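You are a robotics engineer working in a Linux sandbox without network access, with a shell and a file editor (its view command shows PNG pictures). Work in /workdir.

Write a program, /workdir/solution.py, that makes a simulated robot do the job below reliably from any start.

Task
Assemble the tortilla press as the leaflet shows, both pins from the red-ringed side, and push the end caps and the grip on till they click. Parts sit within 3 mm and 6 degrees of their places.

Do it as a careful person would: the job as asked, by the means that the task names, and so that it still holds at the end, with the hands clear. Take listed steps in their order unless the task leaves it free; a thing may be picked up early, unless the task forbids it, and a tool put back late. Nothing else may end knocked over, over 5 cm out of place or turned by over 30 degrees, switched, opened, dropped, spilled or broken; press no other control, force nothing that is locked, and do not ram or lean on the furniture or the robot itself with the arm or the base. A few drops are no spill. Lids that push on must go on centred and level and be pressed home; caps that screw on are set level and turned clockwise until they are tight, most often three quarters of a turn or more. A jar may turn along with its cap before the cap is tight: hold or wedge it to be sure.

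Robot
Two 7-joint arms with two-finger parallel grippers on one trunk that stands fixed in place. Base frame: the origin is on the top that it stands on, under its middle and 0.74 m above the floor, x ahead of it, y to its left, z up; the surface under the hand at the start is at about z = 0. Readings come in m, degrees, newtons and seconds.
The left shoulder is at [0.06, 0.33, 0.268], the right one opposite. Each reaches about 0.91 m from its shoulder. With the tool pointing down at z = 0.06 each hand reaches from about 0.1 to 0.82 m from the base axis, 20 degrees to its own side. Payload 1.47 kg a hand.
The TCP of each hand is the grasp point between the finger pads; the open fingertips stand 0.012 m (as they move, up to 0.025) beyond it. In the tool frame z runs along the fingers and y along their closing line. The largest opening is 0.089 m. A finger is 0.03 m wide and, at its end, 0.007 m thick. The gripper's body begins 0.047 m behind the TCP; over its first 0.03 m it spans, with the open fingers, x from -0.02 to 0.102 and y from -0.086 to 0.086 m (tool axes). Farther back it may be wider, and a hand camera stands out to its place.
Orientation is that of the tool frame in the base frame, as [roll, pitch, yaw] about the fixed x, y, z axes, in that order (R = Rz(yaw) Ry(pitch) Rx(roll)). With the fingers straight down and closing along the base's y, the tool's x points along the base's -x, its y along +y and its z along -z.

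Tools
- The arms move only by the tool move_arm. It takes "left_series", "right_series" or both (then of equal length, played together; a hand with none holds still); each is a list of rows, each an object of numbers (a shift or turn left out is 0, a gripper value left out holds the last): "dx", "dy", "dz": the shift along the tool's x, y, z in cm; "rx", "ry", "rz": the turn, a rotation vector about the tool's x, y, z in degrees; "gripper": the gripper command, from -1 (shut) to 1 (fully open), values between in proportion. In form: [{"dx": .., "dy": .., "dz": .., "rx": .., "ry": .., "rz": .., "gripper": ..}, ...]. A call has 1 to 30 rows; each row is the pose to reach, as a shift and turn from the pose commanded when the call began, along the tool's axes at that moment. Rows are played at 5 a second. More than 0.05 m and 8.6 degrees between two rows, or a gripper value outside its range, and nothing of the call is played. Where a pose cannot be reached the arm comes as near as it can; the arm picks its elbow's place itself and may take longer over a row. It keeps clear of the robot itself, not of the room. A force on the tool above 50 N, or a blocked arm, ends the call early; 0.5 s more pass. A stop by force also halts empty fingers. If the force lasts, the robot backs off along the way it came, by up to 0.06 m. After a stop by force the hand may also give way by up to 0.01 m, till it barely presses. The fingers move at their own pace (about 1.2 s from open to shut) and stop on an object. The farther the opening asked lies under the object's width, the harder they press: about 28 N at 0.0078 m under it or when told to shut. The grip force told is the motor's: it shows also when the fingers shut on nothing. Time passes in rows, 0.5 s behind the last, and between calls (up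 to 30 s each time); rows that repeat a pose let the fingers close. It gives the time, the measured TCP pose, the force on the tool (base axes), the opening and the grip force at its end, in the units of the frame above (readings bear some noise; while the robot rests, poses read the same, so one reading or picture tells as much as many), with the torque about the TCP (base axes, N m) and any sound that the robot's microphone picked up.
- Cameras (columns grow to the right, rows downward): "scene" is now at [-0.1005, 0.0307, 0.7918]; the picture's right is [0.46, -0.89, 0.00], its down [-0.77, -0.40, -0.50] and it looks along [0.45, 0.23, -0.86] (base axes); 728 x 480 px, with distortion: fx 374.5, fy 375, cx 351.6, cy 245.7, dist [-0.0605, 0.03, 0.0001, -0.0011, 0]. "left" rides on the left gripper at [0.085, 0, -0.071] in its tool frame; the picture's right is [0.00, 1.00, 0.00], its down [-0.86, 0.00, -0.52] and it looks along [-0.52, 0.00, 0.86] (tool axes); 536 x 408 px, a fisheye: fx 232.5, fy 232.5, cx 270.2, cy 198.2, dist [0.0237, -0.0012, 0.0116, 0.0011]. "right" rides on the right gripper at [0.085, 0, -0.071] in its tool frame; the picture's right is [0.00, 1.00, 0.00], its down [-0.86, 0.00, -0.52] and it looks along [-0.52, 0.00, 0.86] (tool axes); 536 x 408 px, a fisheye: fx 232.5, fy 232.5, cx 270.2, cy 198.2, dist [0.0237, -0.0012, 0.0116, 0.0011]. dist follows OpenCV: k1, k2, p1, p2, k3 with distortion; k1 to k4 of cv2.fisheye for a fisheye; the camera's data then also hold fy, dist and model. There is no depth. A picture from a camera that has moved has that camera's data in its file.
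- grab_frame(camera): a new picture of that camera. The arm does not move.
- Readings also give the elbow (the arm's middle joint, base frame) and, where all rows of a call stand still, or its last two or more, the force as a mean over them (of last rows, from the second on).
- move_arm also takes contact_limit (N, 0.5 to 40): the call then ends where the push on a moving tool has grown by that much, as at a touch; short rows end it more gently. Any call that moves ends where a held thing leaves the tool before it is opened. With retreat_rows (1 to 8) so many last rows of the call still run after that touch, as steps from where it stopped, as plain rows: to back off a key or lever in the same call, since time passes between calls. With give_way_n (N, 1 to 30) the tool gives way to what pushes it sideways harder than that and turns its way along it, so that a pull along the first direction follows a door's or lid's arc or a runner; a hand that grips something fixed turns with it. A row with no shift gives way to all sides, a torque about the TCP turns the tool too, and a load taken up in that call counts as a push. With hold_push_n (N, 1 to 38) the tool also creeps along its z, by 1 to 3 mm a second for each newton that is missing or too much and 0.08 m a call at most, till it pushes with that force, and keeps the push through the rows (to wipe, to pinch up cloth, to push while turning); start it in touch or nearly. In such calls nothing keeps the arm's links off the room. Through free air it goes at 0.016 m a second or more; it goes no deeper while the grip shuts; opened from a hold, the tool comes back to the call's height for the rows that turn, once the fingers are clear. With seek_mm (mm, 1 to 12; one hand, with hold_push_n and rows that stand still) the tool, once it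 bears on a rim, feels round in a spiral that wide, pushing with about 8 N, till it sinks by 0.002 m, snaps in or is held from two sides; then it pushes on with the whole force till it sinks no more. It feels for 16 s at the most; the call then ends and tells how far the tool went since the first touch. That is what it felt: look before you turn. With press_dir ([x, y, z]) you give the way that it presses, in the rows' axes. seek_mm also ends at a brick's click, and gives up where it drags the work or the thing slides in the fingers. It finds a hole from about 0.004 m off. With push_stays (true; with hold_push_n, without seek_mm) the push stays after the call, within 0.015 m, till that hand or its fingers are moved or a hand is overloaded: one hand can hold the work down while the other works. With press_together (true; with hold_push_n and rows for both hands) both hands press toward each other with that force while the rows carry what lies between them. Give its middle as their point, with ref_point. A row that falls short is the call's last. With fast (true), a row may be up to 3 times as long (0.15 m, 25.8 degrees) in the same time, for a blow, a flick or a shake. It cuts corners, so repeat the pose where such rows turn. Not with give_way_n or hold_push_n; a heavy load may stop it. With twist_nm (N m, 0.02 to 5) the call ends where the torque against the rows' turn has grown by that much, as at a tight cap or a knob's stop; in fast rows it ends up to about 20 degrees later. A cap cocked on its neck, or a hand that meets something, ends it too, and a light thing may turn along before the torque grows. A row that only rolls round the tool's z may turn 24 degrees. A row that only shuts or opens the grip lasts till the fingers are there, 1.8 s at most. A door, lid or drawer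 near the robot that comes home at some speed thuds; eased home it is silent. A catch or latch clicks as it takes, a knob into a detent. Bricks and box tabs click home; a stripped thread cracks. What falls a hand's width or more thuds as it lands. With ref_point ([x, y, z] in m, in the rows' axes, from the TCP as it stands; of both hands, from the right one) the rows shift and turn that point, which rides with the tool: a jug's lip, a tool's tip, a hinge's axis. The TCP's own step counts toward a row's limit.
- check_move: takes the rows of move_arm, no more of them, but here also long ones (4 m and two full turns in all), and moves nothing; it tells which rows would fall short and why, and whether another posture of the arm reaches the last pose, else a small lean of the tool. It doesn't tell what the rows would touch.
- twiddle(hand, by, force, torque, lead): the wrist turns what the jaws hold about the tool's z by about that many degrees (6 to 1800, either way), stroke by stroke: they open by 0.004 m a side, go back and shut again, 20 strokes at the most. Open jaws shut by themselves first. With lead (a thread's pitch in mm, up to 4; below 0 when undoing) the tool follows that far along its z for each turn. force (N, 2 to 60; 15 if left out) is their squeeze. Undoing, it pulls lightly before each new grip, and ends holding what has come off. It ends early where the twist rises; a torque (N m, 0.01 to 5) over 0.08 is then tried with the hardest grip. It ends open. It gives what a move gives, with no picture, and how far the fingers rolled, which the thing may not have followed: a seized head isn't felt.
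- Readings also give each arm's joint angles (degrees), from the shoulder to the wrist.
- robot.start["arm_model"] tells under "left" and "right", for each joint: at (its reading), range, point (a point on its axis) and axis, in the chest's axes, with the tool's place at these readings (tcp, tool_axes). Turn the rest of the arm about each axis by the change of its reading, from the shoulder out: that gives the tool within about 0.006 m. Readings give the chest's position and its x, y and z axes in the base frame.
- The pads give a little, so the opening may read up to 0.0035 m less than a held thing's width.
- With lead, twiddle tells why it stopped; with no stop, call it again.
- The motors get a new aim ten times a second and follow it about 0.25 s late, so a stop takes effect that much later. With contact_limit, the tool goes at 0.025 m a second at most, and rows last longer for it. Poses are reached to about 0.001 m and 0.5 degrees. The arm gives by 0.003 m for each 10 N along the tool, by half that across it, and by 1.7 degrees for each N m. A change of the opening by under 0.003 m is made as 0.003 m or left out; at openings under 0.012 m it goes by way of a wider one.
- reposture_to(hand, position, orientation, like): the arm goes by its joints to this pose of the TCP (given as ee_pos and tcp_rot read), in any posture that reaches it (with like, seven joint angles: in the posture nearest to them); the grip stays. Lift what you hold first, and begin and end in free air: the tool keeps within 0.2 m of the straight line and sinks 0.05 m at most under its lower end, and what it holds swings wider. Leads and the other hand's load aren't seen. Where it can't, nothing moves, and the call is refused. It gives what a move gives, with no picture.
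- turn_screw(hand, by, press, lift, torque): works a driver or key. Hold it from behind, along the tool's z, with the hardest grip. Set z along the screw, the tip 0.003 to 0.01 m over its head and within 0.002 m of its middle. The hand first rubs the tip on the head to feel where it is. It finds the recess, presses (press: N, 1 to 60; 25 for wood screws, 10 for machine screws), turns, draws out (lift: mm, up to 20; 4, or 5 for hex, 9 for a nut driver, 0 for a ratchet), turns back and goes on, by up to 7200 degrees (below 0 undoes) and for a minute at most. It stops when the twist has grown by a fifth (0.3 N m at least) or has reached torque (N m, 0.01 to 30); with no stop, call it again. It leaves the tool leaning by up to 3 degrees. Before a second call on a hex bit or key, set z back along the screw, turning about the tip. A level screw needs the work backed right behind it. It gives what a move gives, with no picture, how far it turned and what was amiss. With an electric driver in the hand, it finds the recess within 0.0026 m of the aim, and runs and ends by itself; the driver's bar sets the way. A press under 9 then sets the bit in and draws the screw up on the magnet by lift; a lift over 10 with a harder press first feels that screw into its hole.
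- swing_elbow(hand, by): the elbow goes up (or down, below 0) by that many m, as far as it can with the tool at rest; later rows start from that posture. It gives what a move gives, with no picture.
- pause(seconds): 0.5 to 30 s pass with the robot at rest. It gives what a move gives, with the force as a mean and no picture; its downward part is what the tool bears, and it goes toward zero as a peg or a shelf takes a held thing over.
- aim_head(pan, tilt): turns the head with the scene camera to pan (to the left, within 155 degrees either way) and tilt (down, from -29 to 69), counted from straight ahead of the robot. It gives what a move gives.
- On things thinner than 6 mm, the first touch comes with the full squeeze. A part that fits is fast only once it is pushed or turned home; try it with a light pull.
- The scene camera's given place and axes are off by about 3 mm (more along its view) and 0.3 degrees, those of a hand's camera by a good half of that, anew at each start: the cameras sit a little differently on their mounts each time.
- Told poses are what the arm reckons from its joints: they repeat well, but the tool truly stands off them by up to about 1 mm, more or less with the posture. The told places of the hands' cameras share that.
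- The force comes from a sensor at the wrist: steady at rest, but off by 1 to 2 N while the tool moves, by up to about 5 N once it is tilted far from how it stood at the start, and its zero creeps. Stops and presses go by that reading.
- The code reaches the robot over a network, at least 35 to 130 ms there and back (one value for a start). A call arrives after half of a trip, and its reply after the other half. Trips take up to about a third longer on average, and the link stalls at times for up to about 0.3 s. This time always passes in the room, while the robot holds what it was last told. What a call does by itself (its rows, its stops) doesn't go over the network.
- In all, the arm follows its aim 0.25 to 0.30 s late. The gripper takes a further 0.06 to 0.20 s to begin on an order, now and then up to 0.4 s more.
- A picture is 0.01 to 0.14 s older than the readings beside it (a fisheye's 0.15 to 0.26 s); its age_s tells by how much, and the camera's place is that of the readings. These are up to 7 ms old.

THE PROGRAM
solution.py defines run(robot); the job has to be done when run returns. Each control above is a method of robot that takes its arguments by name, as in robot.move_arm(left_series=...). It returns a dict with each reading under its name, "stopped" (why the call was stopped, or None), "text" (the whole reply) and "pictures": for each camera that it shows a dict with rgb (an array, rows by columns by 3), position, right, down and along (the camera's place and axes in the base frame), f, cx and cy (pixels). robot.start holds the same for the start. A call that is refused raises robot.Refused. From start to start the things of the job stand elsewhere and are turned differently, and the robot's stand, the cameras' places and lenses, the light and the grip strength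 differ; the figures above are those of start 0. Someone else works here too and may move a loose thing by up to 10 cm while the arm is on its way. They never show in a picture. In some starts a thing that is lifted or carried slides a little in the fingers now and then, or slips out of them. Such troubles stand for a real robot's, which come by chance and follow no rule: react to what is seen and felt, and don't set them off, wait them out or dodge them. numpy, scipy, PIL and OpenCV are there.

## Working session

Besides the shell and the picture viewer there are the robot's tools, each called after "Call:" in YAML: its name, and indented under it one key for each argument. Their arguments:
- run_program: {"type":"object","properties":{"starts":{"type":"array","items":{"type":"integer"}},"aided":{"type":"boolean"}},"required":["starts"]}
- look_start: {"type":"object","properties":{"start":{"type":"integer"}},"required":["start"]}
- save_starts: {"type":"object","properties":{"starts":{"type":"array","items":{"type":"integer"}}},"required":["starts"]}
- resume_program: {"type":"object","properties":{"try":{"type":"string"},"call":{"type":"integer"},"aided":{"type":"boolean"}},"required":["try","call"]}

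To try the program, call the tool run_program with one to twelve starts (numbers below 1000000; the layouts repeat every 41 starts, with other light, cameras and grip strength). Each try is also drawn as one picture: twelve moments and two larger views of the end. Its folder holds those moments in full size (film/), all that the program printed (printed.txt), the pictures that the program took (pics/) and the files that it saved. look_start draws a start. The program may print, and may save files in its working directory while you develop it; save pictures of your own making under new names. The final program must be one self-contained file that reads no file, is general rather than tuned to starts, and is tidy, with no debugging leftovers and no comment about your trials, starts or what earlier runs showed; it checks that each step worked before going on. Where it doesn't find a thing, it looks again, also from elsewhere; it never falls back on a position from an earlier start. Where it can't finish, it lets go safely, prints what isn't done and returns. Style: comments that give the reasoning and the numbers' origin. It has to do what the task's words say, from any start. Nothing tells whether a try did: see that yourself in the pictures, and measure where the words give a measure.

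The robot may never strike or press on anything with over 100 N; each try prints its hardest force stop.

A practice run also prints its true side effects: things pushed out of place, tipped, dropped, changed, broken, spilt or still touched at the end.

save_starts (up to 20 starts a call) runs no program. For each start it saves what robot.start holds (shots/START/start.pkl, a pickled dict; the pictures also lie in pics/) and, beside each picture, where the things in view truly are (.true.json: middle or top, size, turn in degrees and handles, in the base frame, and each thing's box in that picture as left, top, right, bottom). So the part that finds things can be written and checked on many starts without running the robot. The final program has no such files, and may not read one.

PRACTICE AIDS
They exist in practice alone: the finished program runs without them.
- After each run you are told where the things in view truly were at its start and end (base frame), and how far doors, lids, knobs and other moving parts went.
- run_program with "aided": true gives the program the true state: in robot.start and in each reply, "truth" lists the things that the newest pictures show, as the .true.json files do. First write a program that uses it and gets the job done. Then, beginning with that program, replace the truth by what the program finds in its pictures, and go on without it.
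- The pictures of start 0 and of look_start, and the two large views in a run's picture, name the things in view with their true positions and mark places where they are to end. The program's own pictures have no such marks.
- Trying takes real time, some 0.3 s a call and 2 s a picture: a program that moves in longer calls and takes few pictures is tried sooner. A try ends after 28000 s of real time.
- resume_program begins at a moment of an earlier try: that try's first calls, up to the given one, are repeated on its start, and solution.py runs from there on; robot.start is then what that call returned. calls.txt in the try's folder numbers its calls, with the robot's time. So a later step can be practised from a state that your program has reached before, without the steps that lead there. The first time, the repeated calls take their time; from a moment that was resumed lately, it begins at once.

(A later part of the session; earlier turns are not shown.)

```bash
cd /workdir && cat src/k_job.py
```

```text
# ----------------------------------------------------------------------------
# The job
# ----------------------------------------------------------------------------

class Job:
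    def __init__(self, robot):
        self.link, self.room = Link(robot), Room()
        self.arms = {side: Arm(self.link, self.room, side) for side in SHOULDER}
        for side, arm in self.arms.items():
            arm.other = self.arms[OTHER[side]]
        self.sight, self.planner = Sight(self.link, self.room, self.arms), Planner(self.room)

    def pick(self, arm, part, G, seat):
        """Grips the part and lifts it. Gives False, with the hand empty, if it lies otherwise than planned."""
        kind, planned, seated = part.kind, part.pose, part.carrier is not None
        for _ in range(3):
            before = part.pose
            arm.go(pose(HOVER) @ part.pose @ G, kind.opening, [part.pose @ G])
            picture = self.sight.look(arm.side)
            if self.sight.track_lying(part, picture) is False:
                self.sight.find(part, picture)
                return False
            if np.any(np.greater(gap(planned, part.pose), (0.015, 15))):
                return False
            if np.all(np.less(gap(before, part.pose), (0.004, 4))):
                break
        # If the grip fails, the part is searched anew; a small one on the press can't have gone far.
        part.inspected = seated and kind not in LARGE
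        if not arm.descend(part.pose @ G, 6):
            raise Mishap(f"the fingers met something on their way down to the {part.name}")
        width = arm.grip()
        # The lever's bar is 11.4 mm wide and 15 mm high, so the jaws tell if it has fallen on its side.
        # On the press it may also lie on an edge; it settles on a face when it is laid on the table.
        rolled = kind is LEVERS and 14.2 * MM < width < (21 if seated else 17) * MM
        if abs(width - kind.width) > 2.2 * MM and not rolled:
            raise Mishap(f"the fingers didn't close on the {part.name}")
        arm.load, part.inspected, part.bound, part.home = part, True, False, None if seated else part.pose
        part.put(part.pose, arm)
        # What is already on the press has to come off the way that it went on.
        if seated and not arm.line(moved(arm.pose, seat.outward(self.room.base.pose)), 0.004, contact_limit=8):
            self.leave(arm, self.room.base)
            raise Mishap(f"the {part.name} doesn't come off the press")
        arm.lift(0.045)
        if rolled and not seated:
            self.roll_over(arm)
        return arm.load is part

    def roll_over(self, arm):
        """No hand can turn the lever by a right angle close to the table. So it is passed to the other
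        hand, which lays it down upright."""
        lever, taker = arm.load, arm.other
        lever.put(lever.pose @ shift(z=-2.3 * MM), arm)
        giving, taking, T = self.planner.handover(arm.side, lever)
        arm.go(giving)
        taker.go(taking @ shift(z=-0.05), LEVERS.opening + 6 * MM)
        if not taker.line(taking, 0.005, contact_limit=6) or abs(taker.grip() - LEVERS.width) > 2.2 * MM:
            taker.release(LEVERS.opening + 6 * MM)
            taker.line(taking @ shift(z=-0.05))
            raise Mishap("the other hand didn't get hold of the lever")
        arm.release(LEVERS.opening + 6 * MM)
        taker.load, lever.home = lever, None
        lever.put(T, taker)
        arm.line(giving @ shift(z=-0.05))
        self.lay(taker, self.planner.resting_place(taker.side, lever))
        lever.inspected = False

    def leave(self, arm, carrier=None):
        part = arm.load
        arm.release(part.kind.opening)
        part.put(part.pose, carrier)
        arm.lift(0.045)

    def lay(self, arm, place):
        """Lays what the hand holds on the table."""
        part = arm.load
        arm.go(pose(HOVER) @ place @ inv(part.offset))
        part.inspected = self.sight.track_load(arm, self.sight.look(arm.side))
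        self.lower(arm, place)
        self.leave(arm)
        part.put(place)

    def lower(self, arm, place):
        """Lowers the load till its weight is off the hand and it presses with some 3 N, for which the arm
        gives by up to 4 mm. Tells how far above its place it stopped. A mere brush may stop it too, so it
        goes on once more; a lever that has tipped in the fingers is then pressed level, which takes 4 N."""
        goal = place @ inv(arm.load.offset)
        near, below = pose(0.006 * UP) @ goal, pose(-0.004 * UP) @ goal
        for limit in {PLATES: (7, 7), LEVERS: (4, 9)}.get(arm.load.kind, (4, 4)):
            arm.follow(steps(arm.pose, near, 0.005) + steps(near, below, 0.002), contact_limit=limit)
            height = arm.load.pose[2, 3] - place[2, 3]
            if height < 0.003:
                break
        return height

    def fetch(self, part, seat):
        """Gets the part into a hand that can bring it to its seat."""
        self.inspect_base()
        if isinstance(part.carrier, Arm):
            if part.bound:
                return part.carrier
            self.recover(lay_down=True)
        for _ in range(6):
            if not part.inspected:
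                self.sight.inspect(part)
            ways, holds = self.planner.direct(part, seat), self.planner.holds(part)
            # Grey on grey, the lever's ends don't show well on the press; on the table they do.
            by_table = not ways or part.kind is LEVERS and part.carrier is not None
            if by_table or ways[0][0] > 2:
                aside = self.planner.lay_aside(part, seat, holds[:8]) if holds else None
                if aside and (by_table or aside[0] + (3 if part.kind is PINS else 1) < ways[0][0]):
                    _, side, G, place = aside
                    if self.pick(self.arms[side], part, G, seat):
                        self.lay(self.arms[side], place)
                    continue
            if not ways:
                part.inspected = part.carrier is not None
                self.make_reachable()
                raise Mishap(f"no hand can take the {part.name} to its place")
            _, side, G = ways[0]
            if self.pick(self.arms[side], part, G, seat):
                part.bound = True
                return self.arms[side]
        raise Mishap(f"the {part.name} couldn't be taken up")

    def inspect_base(self):
        """After a search, the base's place is only roughly known. A disc in the hand would hide it."""
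        if not self.room.base.inspected:
            self.recover(lay_down=any(part.carrier in self.arms.values() for part in self.room.parts[:2]))
            self.sight.inspect(self.room.base)

    def measure_base(self, picture):
        if self.sight.track_base(picture) is False:
            self.sight.find(self.room.base, picture)
            raise Mishap("the base wasn't where it had been")

    def present(self, arm, seat):
        way = seat.way(self.room.base.pose) @ inv(arm.load.offset)
        arm.go(way[0], then=way[1:])
        self.align(arm, seat)

    def align(self, arm, seat):
        """Brings the load to the stand-off before its seat. Load and press are measured in the same
        picture, so that the errors of the arm and the camera's place cancel."""
        part, lever = arm.load, self.room.parts[2]
        for _ in range(4):
            picture = self.sight.look(arm.side)
            if self.sight.track_load(arm, picture) is False:
                raise Mishap(f"the {part.name} doesn't sit in the fingers as it should")
            self.measure_base(picture)
            press = self.room.base.pose
            if part.kind is GRIPS:
                # The lever has play on its pin, so the grip is lined up with the lever itself.
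                lever.offset = flat(*lever.offset[:2, 3], yaw_of(lever.offset), LEVER_SEAT.pose[2, 3])
                self.sight.track(lever, picture, (0.5, 0.5, 0, 0, 0, 0.7), (1, 1, 0, 0, 0, 3))
                press = lever.pose @ inv(LEVER_SEAT.pose)
            goal = seat.way(press)[1] @ inv(part.offset)
            distance, angle = gap(arm.pose, goal)
            if not arm.descend(goal, 5):
                raise Mishap(f"the {part.name} met something before its place")
            if distance < 0.003 and angle < 2:
                break

    def let_go(self, arm, seat):
        """Leaves the load on the press and looks from above whether it stays in its seat."""
        part, base = arm.load, self.room.base
        self.leave(arm, base)
        part.put(base.pose @ seat.pose, base)
        picture = self.sight.look(arm.side)
        self.measure_base(picture)
        if not self.sight.track(part, picture, (1.5, 1.5, 0, 0, 0, 1), (6, 6, 0, 0, 0, 5)):
            self.sight.find(part, picture)
            raise Mishap(f"the {part.name} didn't stay on the press")
        if not seat.holds(part):
            raise Mishap(f"the {part.name} isn't quite in its place")

    def lay_in(self, part, seat):
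        """Liner, plate and lever are lowered into their seats. If a lug or an eye lands on an ear,
        it is tried 2 mm (1 degree about the dish's middle) to either side."""
        base, aim = self.room.base, seat
        arm = self.fetch(part, seat)
        self.present(arm, seat)
        for turned in (1, -1, None):
            arm.way_out = arm.pose
            if self.lower(arm, base.pose @ aim.pose) < 0.003:
                return self.let_go(arm, seat)
            arm.draw_back()
            if turned:
                aim = seat.at(turn("z", turned) @ seat.pose)
                self.align(arm, aim)
        raise Mishap(f"the {part.name} stopped above its seat")

    def slide(self, arm, seat, force, beyond):
        """Pushes the load along its axis to its seat. Tells by how much it stopped short."""
        place = self.room.base.pose @ seat.pose
        inward = -unit(seat.outward(self.room.base.pose))
        if arm.way_out is None:
            arm.way_out = arm.pose
        arm.line(moved(place, beyond * inward) @ inv(arm.load.offset), 0.004, contact_limit=force)
        return (place - arm.measured @ arm.load.offset)[:3, 3] @ inward

    def insert_pin(self, pin, k):
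        """A pin slides in loosely; 5 N is less than moves the press. The camera looks down on its tip and
        tells its height least well, so a tip that meets the ear is tried higher and lower."""
        hinged, seat = self.room.parts[1 + k], PIN_SEATS[k]
        if pin.carrier is not self.room.base and not SEATS[1 + k].holds(hinged):
            self.recover(lay_down=True)
            self.lay_in(hinged, SEATS[1 + k])
        arm, aim, blocked = self.fetch(pin, seat), seat, 0
        self.present(arm, seat)
        for tipped in (2.5, -2.5, 5, 8, None):
            short = self.slide(arm, aim, 5, 0.001)
            # Under 30 mm short, the tip is through the hinged part, and only has to find the far ear's hole.
            if 0.003 < short < 0.03:
                short = self.slide(arm, aim, 7, 0.002)
            # From above, a pin that has ridden up onto the ears looks like one that is through them.
            if short < 0.003 and arm.caught():
                return self.let_go(arm, seat)
            arm.draw_back()
            # 35 to 55 mm short, the tip is through the ear, and it is the hinged part that is in its way.
            blocked += 0.035 < short < 0.055
            if blocked == 2:
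                self.recover(lay_down=True)
                self.lay_in(hinged, SEATS[1 + k])
                break
            if tipped:
                aim = seat.at(seat.pose @ turn("y", tipped))
                self.align(arm, aim)
        raise Mishap("the pin didn't go through")

    def track_pin(self, pin, k, picture):
        """In its ears, a pin can only have slid along them."""
        guesses = ((self.room.base.pose @ PIN_SEATS[k].pose @ shift(out * MM), 8, 0.1) for out in range(0, 25, 5))
        return self.sight.track(pin, picture, (2, 0.5, 0.3, 0, 0, 0.5), (6, 0.5, 0.3, 0, 0, 2), guesses=guesses)

    def put_cap(self, pin, cap, k):
        """The cap goes on up to its catch and then takes the loose pin along for the last 2 mm. If the pin
        has gone farther, the cap isn't on and would fall off; it is then tried higher and lower."""
        seat = CAP_SEATS[k]
        for raised in (0, 0.8, -0.8):
            if not PIN_SEATS[k].holds(pin):
                self.recover(lay_down=True)
                self.insert_pin(pin, k)
            arm, aim = self.fetch(cap, seat), seat.at(shift(z=raised * MM) @ seat.pose)
            self.present(arm, aim)
            short = self.slide(arm, aim, 5, 0)
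            seen = self.track_pin(pin, k, self.sight.look(arm.side))
            if seen and short + (pin.offset - PIN_SEATS[k].pose)[0, 3] < 0.006:
                return self.let_go(arm, seat)
            arm.draw_back()
            self.track_pin(pin, k, self.sight.look(arm.side))
        raise Mishap("the cap didn't go onto the pin")

    def worker(self, tools, opening):
        """The arm and the one of these tool poses at the press that suit each other best."""
        ways = [(cost + 0.5 * gap(arm.pose, self.room.base.pose @ G)[0], arm, G) for arm in self.arms.values()
                for cost, G in zip(self.planner.working(arm.side, tools, opening), tools)]
        cost, arm, G = min(ways, key=lambda way: way[0])
        if not np.isfinite(cost):
            self.make_reachable()
            raise Mishap("no hand reaches its place at the press")
        return arm, G

    def click_cap(self, pin, cap, tools):
        """The cap's catch takes more force than would push the press away, so one hand squeezes
        the pin's head and the cap together."""
        base = self.room.base
        self.inspect_base()
        arm, G = self.worker(tools, OPEN)
        arm.go(pose(0.7 * HOVER) @ base.pose @ G, OPEN, [base.pose @ G])
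        picture = self.sight.look(arm.side)
        self.measure_base(picture)
        for part in (pin, cap):
            self.sight.track(part, picture, (1.5, 0.5, 0.3, 0, 0, 0.5), (6, 0.5, 0.3, 0, 0, 2))
        head, end = pin.offset[0, 3] + PIN.high[0], cap.offset[0, 3] + CAP.low[0]
        if not arm.descend(base.pose @ shift((head + end) / 2) @ G, 4):
            raise Mishap("the jaws didn't go over the pin and its cap")
        self.link.heard = ""
        length = arm.grip()
        # The pair may have play between the ears; it is left with the pin's head against its ear.
        arm.line(base.pose @ shift(-0.001) @ G, 0.002)
        arm.release(OPEN)
        arm.lift(0.05)
        # Clicked together they measure 81.3 mm in the jaws, loose 2 mm more.
        if "snap" not in self.link.heard and not 0.0795 < length < 0.0822:
            raise Mishap("the cap didn't click")

    def push_grip(self, grip):
        """The grip clicks at 16 N and the press slides at 9 N, so the other hand holds it by an ear."""
        base, lever, seat = self.room.base, self.room.parts[2], GRIP_SEAT
        arm = self.fetch(grip, seat)
        holder = arm.other
        costs = self.planner.holding(arm.side, base.pose @ seat.pose @ inv(grip.offset))[0]
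        if not np.isfinite(costs.min()):
            raise Mishap("the other hand can't hold the press")
        G = HOLDS[costs.argmin()]
        self.present(arm, seat)
        holder.go(pose(HOVER) @ base.pose @ G, HOLD_OPENING)
        self.measure_base(self.sight.look(holder.side))
        if not holder.descend(base.pose @ G, 6):
            raise Mishap("the fingers met something on their way down to the ear")
        holder.grip()
        # The spigot's taper catches the grip from 2 mm off; if it doesn't, the grip is tried all round that.
        for across, up in ((0, 0), (0, 2.5), (0, -2.5), (2.5, 1), (-2.5, 1), (0, 5)):
            aim = seat.at(shift(across * MM, 0, up * MM) @ seat.pose)
            self.align(arm, aim)
            if self.slide(arm, aim.at(lever.offset @ inv(LEVER_SEAT.pose) @ aim.pose), 8, -0.045) < 0.05:
                break
            arm.draw_back()
        else:
            raise Mishap("the grip didn't go onto the lever")
        if self.slide(arm, seat, 10, -0.006) > 0.012:
            raise Mishap("the grip sticks on the lever")
        # Both arms give by some 0.5 mm for each newton, so the hand aims well beyond the seat.
        self.link.heard = ""
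        for beyond in (0.012, 0.016, 0.020, 0.025):
            self.slide(arm, seat, 28, beyond)
            if "snap" in self.link.heard or arm.push > 27:
                break
        arm.ease()
        if "snap" not in self.link.heard:
            raise Mishap("the grip didn't click")
        arm.release(grip.kind.opening)
        grip.put(base.pose @ seat.pose, base)
        holder.release(HOLD_OPENING)
        holder.lift(0.06)
        arm.lift(0.06)

    def askew(self, part, seat, picture):
        """How far a hinged part's middle lies to the side of its place."""
        if not self.sight.track(part, picture, (1.5, 1.5, 0, 0, 0, 1), (6, 3, 0, 0, 0, 5)):
            raise Mishap(f"the {part.name} doesn't show in its place")
        return abs(apply(part.offset, part.kind.middle)[0] - apply(seat.pose, part.kind.middle)[0])

    def true_up(self, *hinged):
        """Plate and lever have some degrees of play on their pins. The finished press is looked over, and a
        part that is off by over half of the 3 mm allowed is gripped and drawn straight."""
        base = self.room.base
        for _ in range(4):
            self.inspect_base()
            picture = self.sight.view(apply(base.pose, BASE.hull), UP, 0.15)
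            if picture is None:
                raise Mishap("no hand gets a view of the press")
            self.measure_base(picture)
            off, part, seat = max(((self.askew(*pair, picture), *pair) for pair in hinged), key=lambda item: item[0])
            if off < 1.6 * MM:
                return
            arm, G = self.worker([seat.pose @ G for G in part.kind.grasps], part.kind.opening)
            arm.go(pose(HOVER) @ base.pose @ G, part.kind.opening, [base.pose @ G])
            picture = self.sight.look(arm.side)
            self.measure_base(picture)
            self.askew(part, seat, picture)
            start = part.pose @ inv(seat.pose) @ G
            if not arm.descend(start, 6):
                raise Mishap(f"the fingers met something on their way down to the {part.name}")
            arm.grip()
            # Only the swing is undone: along the press, the pin holds the part.
            along = apply(inv(base.pose), start[:3, 3])[1] - G[1, 3]
            arm.line(base.pose @ shift(0, along) @ G, 0.002)
            arm.release(part.kind.opening)
            part.put(base.pose @ seat.pose, base)
            arm.lift(0.06)
        raise Mishap("the plate or the lever doesn't stay straight")

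    def make_reachable(self):
        """Draws the press to where the arms get at both its hinges and at the lever's end. That can be done
        as long as the lever's pin isn't in the jaws' way."""
        if self.room.parts[5].carrier:
            return
        for thing in [self.room.base] + self.room.parts:
            if not thing.inspected:
                self.sight.inspect(thing)
        for _ in range(3):
            way = self.planner.work_place()
            if way is None:
                return
            side, G, places = way
            arm, base = self.arms[side], self.room.base
            arm.go(pose(1.5 * HOVER) @ base.pose @ G, TOW_OPENING, np.array(places[::3]) @ G)
            self.measure_base(self.sight.look(side))
            goal = base.pose @ G
            if not arm.descend(goal, 6):
                raise Mishap("the fingers met something on their way down to the base")
            arm.grip()
            arm.follow([goal @ inv(G) @ inv(places[0]) @ T @ G for T in places[1:] + places[-1:]])
            place = arm.measured @ inv(G)
            base.put(flat(*place[:2, 3], yaw_of(place)))
            arm.release(TOW_OPENING)
            arm.lift(0.075)
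            base.inspected = False
            picture = self.sight.view(apply(base.pose, BASE.hull), UP, 0.14) or self.sight.look(side)
            base.inspected = bool(self.sight.track_base(picture))
            self.inspect_base()
            self.sight.track(self.room.parts[1], picture, (1.5, 1.5, 0, 0, 0, 1), (6, 6, 0, 0, 0, 3))

    def recover(self, lay_down):
        """Gets both hands out of the work. A load stays in its hand, unless it is to be gripped anew."""
        for arm in sorted(self.arms.values(), key=lambda arm: arm.load is None):
            if arm.load is None and (arm.gripping or arm.opening < 0.02):
                arm.release(max(arm.opening + 14 * MM, 0.035))
            elif arm.load and not arm.draw_back():
                self.leave(arm, self.room.base)
            if arm.pose[2, 3] < 0.11:
                arm.lift(0.12 - arm.pose[2, 3])
        for arm in self.arms.values():
            if arm.met is not None:
                spot, arm.met = arm.met, None
                self.sight.review(spot)
            if arm.load and lay_down:
                self.lay(arm, self.planner.resting_place(arm.side, arm.load))

    def attempt(self, step, *arguments):
        for count in range(8):
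            try:
                if count:
                    self.recover(lay_down=count % 2 == 0)
                return step(*arguments)
            except Mishap as mishap:
                print("Mishap:", mishap)
                trouble = mishap
        raise trouble

    def assemble(self):
        liner, plate, lever, grip, *small = self.room.parts
        tasks = [("find the parts", self.sight.survey), ("lay in the liner", self.lay_in, liner, LINER_SEAT),
                 ("lay on the plate", self.lay_in, plate, PLATE_SEAT), ("place the press", self.make_reachable)]
        for k, hinge in enumerate(("plate", "lever")):
            pin, cap = small[k], small[2 + k]
            tasks += [("lay in the lever", self.lay_in, lever, LEVER_SEAT)] * k
            tasks += [(f"pin the {hinge}", self.insert_pin, pin, k),
                      (f"cap the {hinge}'s pin", self.put_cap, pin, cap, k),
                      (f"click the {hinge}'s cap", self.click_cap, pin, cap, SQUEEZES[k])]
        tasks += [("push on the grip", self.push_grip, grip),
                  ("true up the plate and the lever", self.true_up, (plate, PLATE_SEAT), (grip, GRIP_SEAT))]
        for k, (_, *step) in enumerate(tasks):
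            try:
                self.attempt(*step)
            except Mishap:
                print("Not done:", ", ".join(task[0] for task in tasks[k:]))
                with contextlib.suppress(Mishap):
                    self.attempt(self.recover, True)
                return
        print("Done: the press is assembled.")


def run(robot):
    Job(robot).assemble()
```

Call:
run_program:
  starts: [274,275,276,277,278,279,280,281,282,283,284,285]
  aided: false

```text
start 274: the program ran to its end; ended at 481 s after 323 calls; force stops 0; side effects: none; picture: runs/038_start274/film.png
truly, at the start (base frame, m): tortilla press base middle [0.358, -0.15, 0.036], turned -39.0 degrees; press liner middle [0.521, -0.275, 0.011], turned -136.0 degrees; pressing plate middle [0.211, -0.002, 0.013], turned -45.0 degrees; press lever middle [0.147, 0.167, 0.008], turned -50.0 degrees; press pin middle [0.64, -0.355, 0.02], turned 14.0 degrees; press pin middle [0.697, -0.341, 0.02], turned -166.0 degrees; lever grip middle [0.04, 0.187, 0.011], turned -79.0 degrees; end cap middle [0.464, -0.44, 0.01], turned -16.0 degrees; end cap middle [0.535, -0.49, 0.01], turned -36.0 degrees; leaflet middle [0.585, 0.044, 0.133], turned -43.0 degrees
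truly, at the end (base frame, m): tortilla press base middle [0.359, -0.148, 0.036], turned -39.0 degrees; press liner middle [0.371, -0.158, 0.035], turned -39.0 degrees; pressing plate middle [0.347, -0.164, 0.041], turned -39.0 degrees; press lever middle [0.36, -0.147, 0.062], turned -39.0 degrees; press pin middle [0.288, -0.239, 0.038], turned 51.0 degrees; press pin middle [0.433, -0.06, 0.061], turned -129.0 degrees; lever grip middle [0.297, -0.224, 0.062], turned -39.0 degrees; end cap middle [0.407, -0.039, 0.061], turned 51.0 degrees; end cap middle [0.261, -0.217, 0.038], turned 51.0 degrees; leaflet middle [0.585, 0.044, 0.133], turned -43.0 degrees; pin rest middle [0.666, -0.342, 0.011], turned -76.0 degrees
Done: the press is assembled.

start 275: the program ran to its end; ended at 397 s after 256 calls; force stops 0; side effects: none; picture: runs/038_start275/film.png
truly, at the start (base frame, m): tortilla press base middle [0.392, -0.156, 0.036], turned -92.0 degrees; press liner middle [0.328, -0.353, 0.011], turned -176.0 degrees; pressing plate middle [0.434, 0.059, 0.013], turned -80.0 degrees; press lever middle [0.435, 0.196, 0.008], turned -83.0 degrees; press pin middle [0.529, -0.523, 0.02], turned 13.0 degrees; press pin middle [0.587, -0.51, 0.02], turned -167.0 degrees; lever grip middle [0.289, 0.265, 0.011], turned -99.0 degrees; end cap middle [0.267, -0.491, 0.01], turned -64.0 degrees; end cap middle [0.319, -0.528, 0.01], turned -72.0 degrees; pin rest middle [0.556, -0.51, 0.011], turned -77.0 degrees; leaflet middle [0.671, -0.223, 0.133], turned -89.0 degrees
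truly, at the end (base frame, m): tortilla press base middle [0.397, -0.156, 0.036], turned -92.0 degrees; press liner middle [0.397, -0.173, 0.035], turned -92.0 degrees; pressing plate middle [0.377, -0.156, 0.041], turned -92.0 degrees; press lever middle [0.399, -0.156, 0.062], turned -92.0 degrees; press pin middle [0.512, -0.161, 0.062], turned -2.0 degrees; press pin middle [0.282, -0.154, 0.039], turned 178.0 degrees; lever grip middle [0.3, -0.152, 0.062], turned -92.0 degrees; end cap middle [0.283, -0.12, 0.038], turned 178.0 degrees; end cap middle [0.513, -0.128, 0.062], turned -2.0 degrees; leaflet middle [0.671, -0.223, 0.133], turned -89.0 degrees; pin rest middle [0.556, -0.51, 0.011], turned -77.0 degrees
truly, parts that move: stove front left knob turns from 180 (shut) to 0 (open) degrees: 180 at the start, 180 to 180 on the way, 180 at the end
Done: the press is assembled.

start 276: the program ran to its end; ended at 627 s after 397 calls; force stops 0; side effects: none; picture: runs/038_start276/film.png
truly, at the start (base frame, m): tortilla press base middle [0.372, -0.207, 0.036], turned -44.0 degrees; press liner middle [0.508, -0.353, 0.011], turned -129.0 degrees; pressing plate middle [0.201, -0.076, 0.013], turned -47.0 degrees; press lever middle [0.123, 0.023, 0.008], turned -43.0 degrees; press pin middle [0.744, -0.375, 0.02], turned 81.0 degrees; press pin middle [0.753, -0.317, 0.02], turned -99.0 degrees; lever grip middle [0.109, 0.176, 0.011], turned -46.0 degrees; end cap middle [0.46, -0.534, 0.01], turned -50.0 degrees; end cap middle [0.503, -0.586, 0.01], turned -14.0 degrees; leaflet middle [0.491, 0.05, 0.133], turned -51.0 degrees
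truly, at the end (base frame, m): tortilla press base middle [0.406, -0.324, 0.036], turned -43.0 degrees; press liner middle [0.416, -0.335, 0.035], turned -44.0 degrees; pressing plate middle [0.392, -0.339, 0.041], turned -43.0 degrees; press lever middle [0.407, -0.323, 0.062], turned -43.0 degrees; press pin middle [0.327, -0.408, 0.039], turned 47.0 degrees; press pin middle [0.486, -0.242, 0.061], turned -133.0 degrees; lever grip middle [0.339, -0.395, 0.062], turned -43.0 degrees; end cap middle [0.303, -0.385, 0.039], turned 47.0 degrees; end cap middle [0.461, -0.219, 0.061], turned 48.0 degrees; leaflet middle [0.491, 0.05, 0.133], turned -51.0 degrees; pin rest middle [0.742, -0.345, 0.011], turned -9.0 degrees
truly, parts that move: stove front left knob turns from 180 (shut) to 0 (open) degrees: 180 at the start, 180 to 180 on the way, 180 at the end
Mishap: the liner slipped out of the fingers
Mishap: the base wasn't where it had been
Mishap: the plate slipped out of the fingers
Done: the press is assembled.

start 277: the program ran to its end; ended at 518 s after 309 calls; force stops 0; side effects: none; picture: runs/038_start277/film.png
truly, at the start (base frame, m): tortilla press base middle [0.341, -0.26, 0.036], turned -90.0 degrees; press liner middle [0.361, -0.453, 0.011], turned -180.0 degrees; pressing plate middle [0.423, -0.062, 0.013], turned -88.0 degrees; press lever middle [0.358, 0.114, 0.008], turned -93.0 degrees; press pin middle [0.455, -0.641, 0.02], turned 38.0 degrees; press pin middle [0.501, -0.605, 0.02], turned -142.0 degrees; lever grip middle [0.403, 0.165, 0.011], turned -106.0 degrees; end cap middle [0.354, -0.584, 0.01], turned -58.0 degrees; end cap middle [0.228, -0.554, 0.01], turned -91.0 degrees; pin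 rest middle [0.474, -0.618, 0.011], turned -52.0 degrees; leaflet middle [0.657, -0.248, 0.133], turned -91.0 degrees
truly, at the end (base frame, m): tortilla press base middle [0.379, -0.117, 0.036], turned -84.0 degrees; press liner middle [0.38, -0.135, 0.035], turned -83.0 degrees; pressing plate middle [0.359, -0.121, 0.041], turned -84.0 degrees; press lever middle [0.38, -0.117, 0.062], turned -84.0 degrees; press pin middle [0.494, -0.106, 0.062], turned 6.0 degrees; press pin middle [0.265, -0.131, 0.038], turned -174.0 degrees; lever grip middle [0.282, -0.128, 0.062], turned -84.0 degrees; end cap middle [0.49, -0.072, 0.062], turned -174.0 degrees; end cap middle [0.261, -0.098, 0.038], turned -174.0 degrees; leaflet middle [0.657, -0.248, 0.133], turned -91.0 degrees
truly, parts that move: stove front left knob turns from 180 (shut) to 0 (open) degrees: 180 at the start, 180 to 180 on the way, 180 at the end
Done: the press is assembled.

start 278: the program ran to its end; ended at 396 s after 257 calls; force stops 0; side effects: none; picture: runs/038_start278/film.png
truly, at the start (base frame, m): tortilla press base middle [0.383, -0.157, 0.036], turned -94.0 degrees; press liner middle [0.401, -0.354, 0.011], turned 177.0 degrees; pressing plate middle [0.446, 0.076, 0.013], turned -96.0 degrees; press lever middle [0.38, 0.212, 0.008], turned -84.0 degrees; press pin middle [0.438, -0.523, 0.02], turned 4.0 degrees; press pin middle [0.497, -0.518, 0.02], turned -175.0 degrees; lever grip middle [0.474, 0.278, 0.011], turned -76.0 degrees; end cap middle [0.273, -0.392, 0.01], turned -71.0 degrees; end cap middle [0.181, -0.472, 0.01], turned -92.0 degrees; pin rest middle [0.467, -0.514, 0.011], turned -86.0 degrees; leaflet middle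 [0.672, -0.136, 0.133], turned -90.0 degrees
truly, at the end (base frame, m): tortilla press base middle [0.388, -0.158, 0.036], turned -94.0 degrees; press liner middle [0.387, -0.174, 0.035], turned -94.0 degrees; pressing plate middle [0.368, -0.157, 0.041], turned -94.0 degrees; press lever middle [0.39, -0.158, 0.062], turned -94.0 degrees; press pin middle [0.503, -0.167, 0.062], turned -6.0 degrees; press pin middle [0.273, -0.151, 0.039], turned 176.0 degrees; lever grip middle [0.291, -0.151, 0.062], turned -94.0 degrees; end cap middle [0.275, -0.118, 0.039], turned -4.0 degrees; end cap middle [0.506, -0.134, 0.062], turned -110.0 degrees; pin rest middle [0.467, -0.514, 0.011], turned -86.0 degrees; leaflet middle [0.672, -0.136, 0.133], turned -90.0 degrees
truly, parts that move: stove front left knob turns from 180 (shut) to 0 (open) degrees: 180 at the start, 180 to 180 on the way, 180 at the end
Done: the press is assembled.

start 279: the program ran to its end; ended at 539 s after 309 calls; force stops 0; side effects: none; picture: runs/038_start279/film.png
truly, at the start (base frame, m): tortilla press base middle [0.292, 0.258, 0.036], turned -81.0 degrees; press liner middle [0.268, 0.047, 0.011], turned -176.0 degrees; pressing plate middle [0.1, 0.485, 0.013], turned -92.0 degrees; press lever middle [0.39, 0.532, 0.008], turned -91.0 degrees; press pin middle [0.314, -0.134, 0.02], turned -15.0 degrees; press pin middle [0.371, -0.149, 0.02], turned 165.0 degrees; lever grip middle [0.242, 0.703, 0.011], turned -97.0 degrees; end cap middle [0.094, 0.016, 0.01], turned -94.0 degrees; end cap middle [0.199, -0.148, 0.01], turned -68.0 degrees; leaflet middle [0.572, 0.235, 0.133], turned -87.0 degrees; pin rest middle [0.344, -0.135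, 0.011], turned -105.0 degrees
truly, at the end (base frame, m): tortilla press base middle [0.332, 0.103, 0.036], turned -84.0 degrees; press liner middle [0.333, 0.087, 0.035], turned -84.0 degrees; pressing plate middle [0.312, 0.1, 0.041], turned -84.0 degrees; press lever middle [0.333, 0.102, 0.062], turned -83.0 degrees; press pin middle [0.218, 0.088, 0.039], turned 6.0 degrees; press pin middle [0.447, 0.114, 0.062], turned -174.0 degrees; lever grip middle [0.235, 0.089, 0.062], turned -83.0 degrees; end cap middle [0.214, 0.122, 0.039], turned 7.0 degrees; end cap middle [0.443, 0.148, 0.062], turned 7.0 degrees; pin rest middle [0.346, -0.135, 0.011], turned -106.0 degrees; leaflet middle [0.572, 0.235, 0.133], turned -87.0 degrees
Done: the press is assembled.

start 280: the program ran to its end; ended at 429 s after 274 calls; force stops 0; side effects: none; picture: runs/038_start280/film.png
truly, at the start (base frame, m): tortilla press base middle [0.393, -0.155, 0.036], turned -89.0 degrees; press liner middle [0.413, -0.351, 0.011], turned 174.0 degrees; pressing plate middle [0.179, 0.063, 0.013], turned 175.0 degrees; press lever middle [0.485, 0.182, 0.008], turned -110.0 degrees; press pin middle [0.513, -0.508, 0.02], turned -31.0 degrees; press pin middle [0.563, -0.539, 0.02], turned 149.0 degrees; lever grip middle [0.473, 0.272, 0.011], turned -72.0 degrees; end cap middle [0.186, -0.401, 0.01], turned -82.0 degrees; end cap middle [0.252, -0.512, 0.01], turned -92.0 degrees; pin rest middle [0.541, -0.518, 0.011], turned -121.0 degrees; leaflet middle [0.678, -0.195, 0.133], turned -90.0 degrees
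truly, at the end (base frame, m): tortilla press base middle [0.397, -0.155, 0.036], turned -89.0 degrees; press liner middle [0.397, -0.171, 0.035], turned -89.0 degrees; pressing plate middle [0.377, -0.156, 0.041], turned -89.0 degrees; press lever middle [0.399, -0.155, 0.062], turned -90.0 degrees; press pin middle [0.512, -0.156, 0.062], turned 0.0 degrees; press pin middle [0.282, -0.158, 0.038], turned -179.0 degrees; lever grip middle [0.3, -0.155, 0.062], turned -90.0 degrees; end cap middle [0.512, -0.122, 0.062], turned -178.0 degrees; end cap middle [0.282, -0.124, 0.038], turned -179.0 degrees; leaflet middle [0.678, -0.195, 0.133], turned -90.0 degrees; pin rest middle [0.54, -0.518, 0.011], turned -122.0 degrees
truly, parts that move: stove front left knob turns from 180 (shut) to 0 (open) degrees: 180 at the start, 180 to 180 on the way, 180 at the end
Done: the press is assembled.

start 281: the program ran to its end; ended at 537 s after 340 calls; force stops 0; side effects: none; picture: runs/038_start281/film.png
truly, at the start (base frame, m): tortilla press base middle [0.437, -0.269, 0.036], turned -93.0 degrees; press liner middle [0.347, -0.462, 0.011], turned 179.0 degrees; pressing plate middle [0.348, -0.05, 0.013], turned -80.0 degrees; press lever middle [0.347, 0.096, 0.008], turned -84.0 degrees; press pin middle [0.379, -0.602, 0.02], turned -2.0 degrees; press pin middle [0.438, -0.603, 0.02], turned 178.0 degrees; lever grip middle [0.311, 0.186, 0.011], turned -62.0 degrees; end cap middle [0.24, -0.598, 0.01], turned -126.0 degrees; end cap middle [0.286, -0.598, 0.01], turned -123.0 degrees; stove front left knob middle [0.186, -0.985, 0.117], turned to 180.0 degrees (shut 180.0, open 0.0); leaflet middle [0.684, -0.25,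 0.133], turned -90.0 degrees
truly, at the end (base frame, m): tortilla press base middle [0.438, -0.268, 0.036], turned -93.0 degrees; press liner middle [0.437, -0.284, 0.035], turned -93.0 degrees; pressing plate middle [0.418, -0.267, 0.041], turned -93.0 degrees; press lever middle [0.44, -0.268, 0.062], turned -94.0 degrees; press pin middle [0.553, -0.277, 0.062], turned -5.0 degrees; press pin middle [0.324, -0.263, 0.038], turned 177.0 degrees; lever grip middle [0.342, -0.262, 0.062], turned -94.0 degrees; end cap middle [0.556, -0.244, 0.062], turned -174.0 degrees; end cap middle [0.326, -0.229, 0.038], turned 176.0 degrees; leaflet middle [0.684, -0.25, 0.133], turned -90.0 degrees; pin rest middle [0.408, -0.596, 0.011], turned -92.0 degrees
truly, parts that move: stove front left knob turns from 180 (shut) to 0 (open) degrees: 180 at the start, 180 to 180 on the way, 180 at the end
Done: the press is assembled.

start 282: the program ran to its end; ended at 474 s after 297 calls; force stops 0; side effects: none; picture: runs/038_start282/film.png
truly, at the start (base frame, m): tortilla press base middle [0.375, -0.276, 0.036], turned -90.0 degrees; press liner middle [0.405, -0.469, 0.011], turned -180.0 degrees; pressing plate middle [0.409, -0.062, 0.013], turned 96.0 degrees; press lever middle [0.293, 0.101, 0.008], turned -96.0 degrees; press pin middle [0.455, -0.62, 0.02], turned 6.0 degrees; press pin middle [0.514, -0.614, 0.02], turned -174.0 degrees; lever grip middle [0.502, 0.131, 0.011], turned -68.0 degrees; end cap middle [0.266, -0.613, 0.01], turned -73.0 degrees; end cap middle [0.219, -0.61, 0.01], turned -56.0 degrees; pin rest middle [0.484, -0.611, 0.011], turned -84.0 degrees; leaflet middle [0.65, -0.233, 0.133], turned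 -94.0 degrees
truly, at the end (base frame, m): tortilla press base middle [0.377, -0.275, 0.036], turned -90.0 degrees; press liner middle [0.378, -0.292, 0.035], turned -89.0 degrees; pressing plate middle [0.357, -0.276, 0.041], turned -90.0 degrees; press lever middle [0.379, -0.275, 0.062], turned -90.0 degrees; press pin middle [0.262, -0.278, 0.038], turned 0.0 degrees; press pin middle [0.492, -0.276, 0.061], turned -179.0 degrees; lever grip middle [0.28, -0.275, 0.062], turned -90.0 degrees; end cap middle [0.492, -0.243, 0.061], turned 1.0 degrees; end cap middle [0.262, -0.244, 0.038], turned -180.0 degrees; leaflet middle [0.65, -0.233, 0.133], turned -94.0 degrees; pin rest middle [0.484, -0.61, 0.011], turned -85.0 degrees
Mishap: the plate slipped out of the fingers
Done: the press is assembled.

start 283: the program ran to its end; ended at 447 s after 283 calls; force stops 0; side effects: none; picture: runs/038_start283/film.png
truly, at the start (base frame, m): tortilla press base middle [0.401, -0.162, 0.036], turned -86.0 degrees; press liner middle [0.391, -0.367, 0.011], turned 178.0 degrees; pressing plate middle [0.234, 0.059, 0.013], turned -180.0 degrees; press lever middle [0.305, 0.195, 0.008], turned -86.0 degrees; press pin middle [0.421, -0.521, 0.02], turned -1.0 degrees; press pin middle [0.48, -0.522, 0.02], turned 180.0 degrees; lever grip middle [0.465, 0.303, 0.011], turned -125.0 degrees; end cap middle [0.253, -0.451, 0.01], turned -118.0 degrees; end cap middle [0.188, -0.428, 0.01], turned -64.0 degrees; stove front left knob middle [0.186, -0.885, 0.117], turned to 180.0 degrees (shut 180.0, open 0.0); pin rest middle [0.451, -0.515, 0.011], turned -91.0 degrees; leaflet middle [0.665, -0.171, 0.133], turned -93.0 degrees
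truly, at the end (base frame, m): tortilla press base middle [0.405, -0.162, 0.036], turned -87.0 degrees; press liner middle [0.406, -0.177, 0.035], turned -87.0 degrees; pressing plate middle [0.385, -0.163, 0.041], turned -87.0 degrees; press lever middle [0.407, -0.162, 0.062], turned -87.0 degrees; press pin middle [0.52, -0.157, 0.062], turned 1.0 degrees; press pin middle [0.29, -0.169, 0.038], turned -177.0 degrees; lever grip middle [0.308, -0.167, 0.062], turned -87.0 degrees; end cap middle [0.518, -0.123, 0.062], turned -146.0 degrees; end cap middle [0.288, -0.136, 0.038], turned -177.0 degrees; pin rest middle [0.451, -0.515, 0.011], turned -91.0 degrees; leaflet middle [0.665, -0.171, 0.133], turned -93.0 degrees
truly, parts that move: stove front left knob turns from 180 (shut) to 0 (open) degrees: 180 at the start, 180 to 180 on the way, 180 at the end
Done: the press is assembled.

start 284: the program ran to its end; ended at 565 s after 326 calls; force stops 0; side effects: none; picture: runs/038_start284/film.png
truly, at the start (base frame, m): tortilla press base middle [0.34, 0.246, 0.036], turned -92.0 degrees; press liner middle [0.282, 0.043, 0.011], turned -179.0 degrees; pressing plate middle [0.256, 0.479, 0.013], turned -92.0 degrees; press lever middle [0.219, 0.593, 0.008], turned -90.0 degrees; press pin middle [0.386, -0.146, 0.02], turned 37.0 degrees; press pin middle [0.433, -0.11, 0.02], turned -142.0 degrees; lever grip middle [0.225, 0.674, 0.011], turned -117.0 degrees; end cap middle [0.115, 0.05, 0.01], turned -78.0 degrees; end cap middle [0.29, -0.145, 0.01], turned -114.0 degrees; pin rest middle [0.405, -0.123, 0.011], turned -53.0 degrees; leaflet middle [0.584, 0.25, 0.133], turned -90.0 degrees
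truly, at the end (base frame, m): tortilla press base middle [0.346, 0.086, 0.036], turned -94.0 degrees; press liner middle [0.344, 0.071, 0.035], turned -94.0 degrees; pressing plate middle [0.325, 0.088, 0.041], turned -94.0 degrees; press lever middle [0.347, 0.086, 0.062], turned -94.0 degrees; press pin middle [0.46, 0.077, 0.061], turned -4.0 degrees; press pin middle [0.231, 0.093, 0.039], turned 177.0 degrees; lever grip middle [0.248, 0.093, 0.062], turned -94.0 degrees; end cap middle [0.462, 0.11, 0.061], turned 176.0 degrees; end cap middle [0.233, 0.126, 0.039], turned -4.0 degrees; pin rest middle [0.405, -0.123, 0.011], turned -53.0 degrees; leaflet middle [0.584, 0.25, 0.133], turned -90.0 degrees
truly, parts that move: stove front left knob turns from 180 (shut) to 0 (open) degrees: 180 at the start, 180 to 180 on the way, 180 at the end
Mishap: the plate slipped out of the fingers
Done: the press is assembled.

start 285: the program ran to its end; ended at 536 s after 315 calls; force stops 0; side effects: none; picture: runs/038_start285/film.png
truly, at the start (base frame, m): tortilla press base middle [0.323, 0.257, 0.036], turned -89.0 degrees; press liner middle [0.293, 0.038, 0.011], turned -179.0 degrees; pressing plate middle [0.313, 0.476, 0.013], turned 83.0 degrees; press lever middle [0.263, 0.597, 0.008], turned -90.0 degrees; press pin middle [0.332, -0.096, 0.02], turned -38.0 degrees; press pin middle [0.379, -0.132, 0.02], turned 142.0 degrees; lever grip middle [0.361, 0.676, 0.011], turned -80.0 degrees; end cap middle [0.127, -0.048, 0.01], turned -130.0 degrees; end cap middle [0.231, -0.117, 0.01], turned -62.0 degrees; leaflet middle [0.584, 0.25, 0.133], turned -90.0 degrees; pin rest middle [0.36, -0.109, 0.011], turned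 -128.0 degrees
truly, at the end (base frame, m): tortilla press base middle [0.291, 0.178, 0.036], turned -59.0 degrees; press liner middle [0.3, 0.165, 0.035], turned -58.0 degrees; pressing plate middle [0.273, 0.168, 0.041], turned -59.0 degrees; press lever middle [0.292, 0.178, 0.062], turned -58.0 degrees; press pin middle [0.194, 0.117, 0.039], turned 31.0 degrees; press pin middle [0.39, 0.237, 0.062], turned -146.0 degrees; lever grip middle [0.208, 0.126, 0.062], turned -58.0 degrees; end cap middle [0.372, 0.265, 0.062], turned -140.0 degrees; end cap middle [0.176, 0.146, 0.039], turned 31.0 degrees; pin rest middle [0.36, -0.109, 0.011], turned -128.0 degrees; leaflet middle [0.584, 0.25, 0.133], turned -90.0 degrees
truly, parts that move: stove front left knob turns from 180 (shut) to 0 (open) degrees: 180 at the start, 180 to 180 on the way, 180 at the end
Done: the press is assembled.
```

```bash
cd /workdir && ls runs/038_start276 runs/038_start276/film | head -50; cat tools/score.py; cat runs/038_start276/printed.txt
```

```text
runs/038_start276:
calls.txt
film
film.png
pics
printed.txt
solution.py

runs/038_start276/film:
00_0s.png
01_21s.png
02_54s.png
03_90s.png
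04_113s.png
05_142s.png
06_202s.png
07_251s.png
08_355s.png
09_490s.png
10_546s.png
11_627s.png
"""score.py RUN...: end state (mm, deg) of aided runs in the press's frame, less the nominal place."""
import sys,glob,pickle,numpy as np
NOM={'press liner':[(16.5,0,35)],'pressing plate':[(0,-20,41)],'press lever':[(0,2,62)],'lever grip':[(0,-97,62)],
 'press pin':[(1,-115,38.5),(1,115,61.5)],'end cap':[(-32.5,-115,38.5),(-32.5,115,61.5)]}
for run in sys.argv[1:]:
  for d in sorted(glob.glob(f'/workdir/runs/{int(run):03d}_*')):
    try: L=pickle.load(open(d+'/log.pkl','rb'))
    except Exception: continue
    seen={}
    for _,_,r in L:
        by={}
        for x in r.get('truth') or []: by.setdefault(x['name'],[]).append(x)
        seen.update(by)
    if 'tortilla press base' not in seen: continue
    b=seen['tortilla press base'][0]; a=np.radians(b['yaw']); R=np.array([[np.cos(a),-np.sin(a),0],[np.sin(a),np.cos(a),0],[0,0,1]])
    out=[];worst=0
    for n,noms in NOM.items():
        for x in seen.get(n,[]):
            p=R.T@(np.array(x['centre'])-[*b['centre'][:2],0])*1000
            e=min((p-np.array(q) for q in noms),key=np.linalg.norm)
            if n in('press pin','end cap'): out.append(f"{n[-3:]} {e[0]:.0f}"+("" if np.linalg.norm(e[1:])<3 else " OFF"))
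            else: out.append(f"{n.split()[-1]}({e[0]:.1f} {e[1]:.1f} {e[2]:.0f}|{(x['yaw']-b['yaw']+180)%360-180:.0f})")
            worst=max(worst,np.linalg.norm(e))
    print(d.split('/')[-1].replace('start',''),' '.join(out) if worst<30 else 'UNFINISHED', '  <<<' if worst>3 else '')
Mishap: the liner slipped out of the fingers
Mishap: the base wasn't where it had been
Mishap: the plate slipped out of the fingers
Done: the press is assembled.
```

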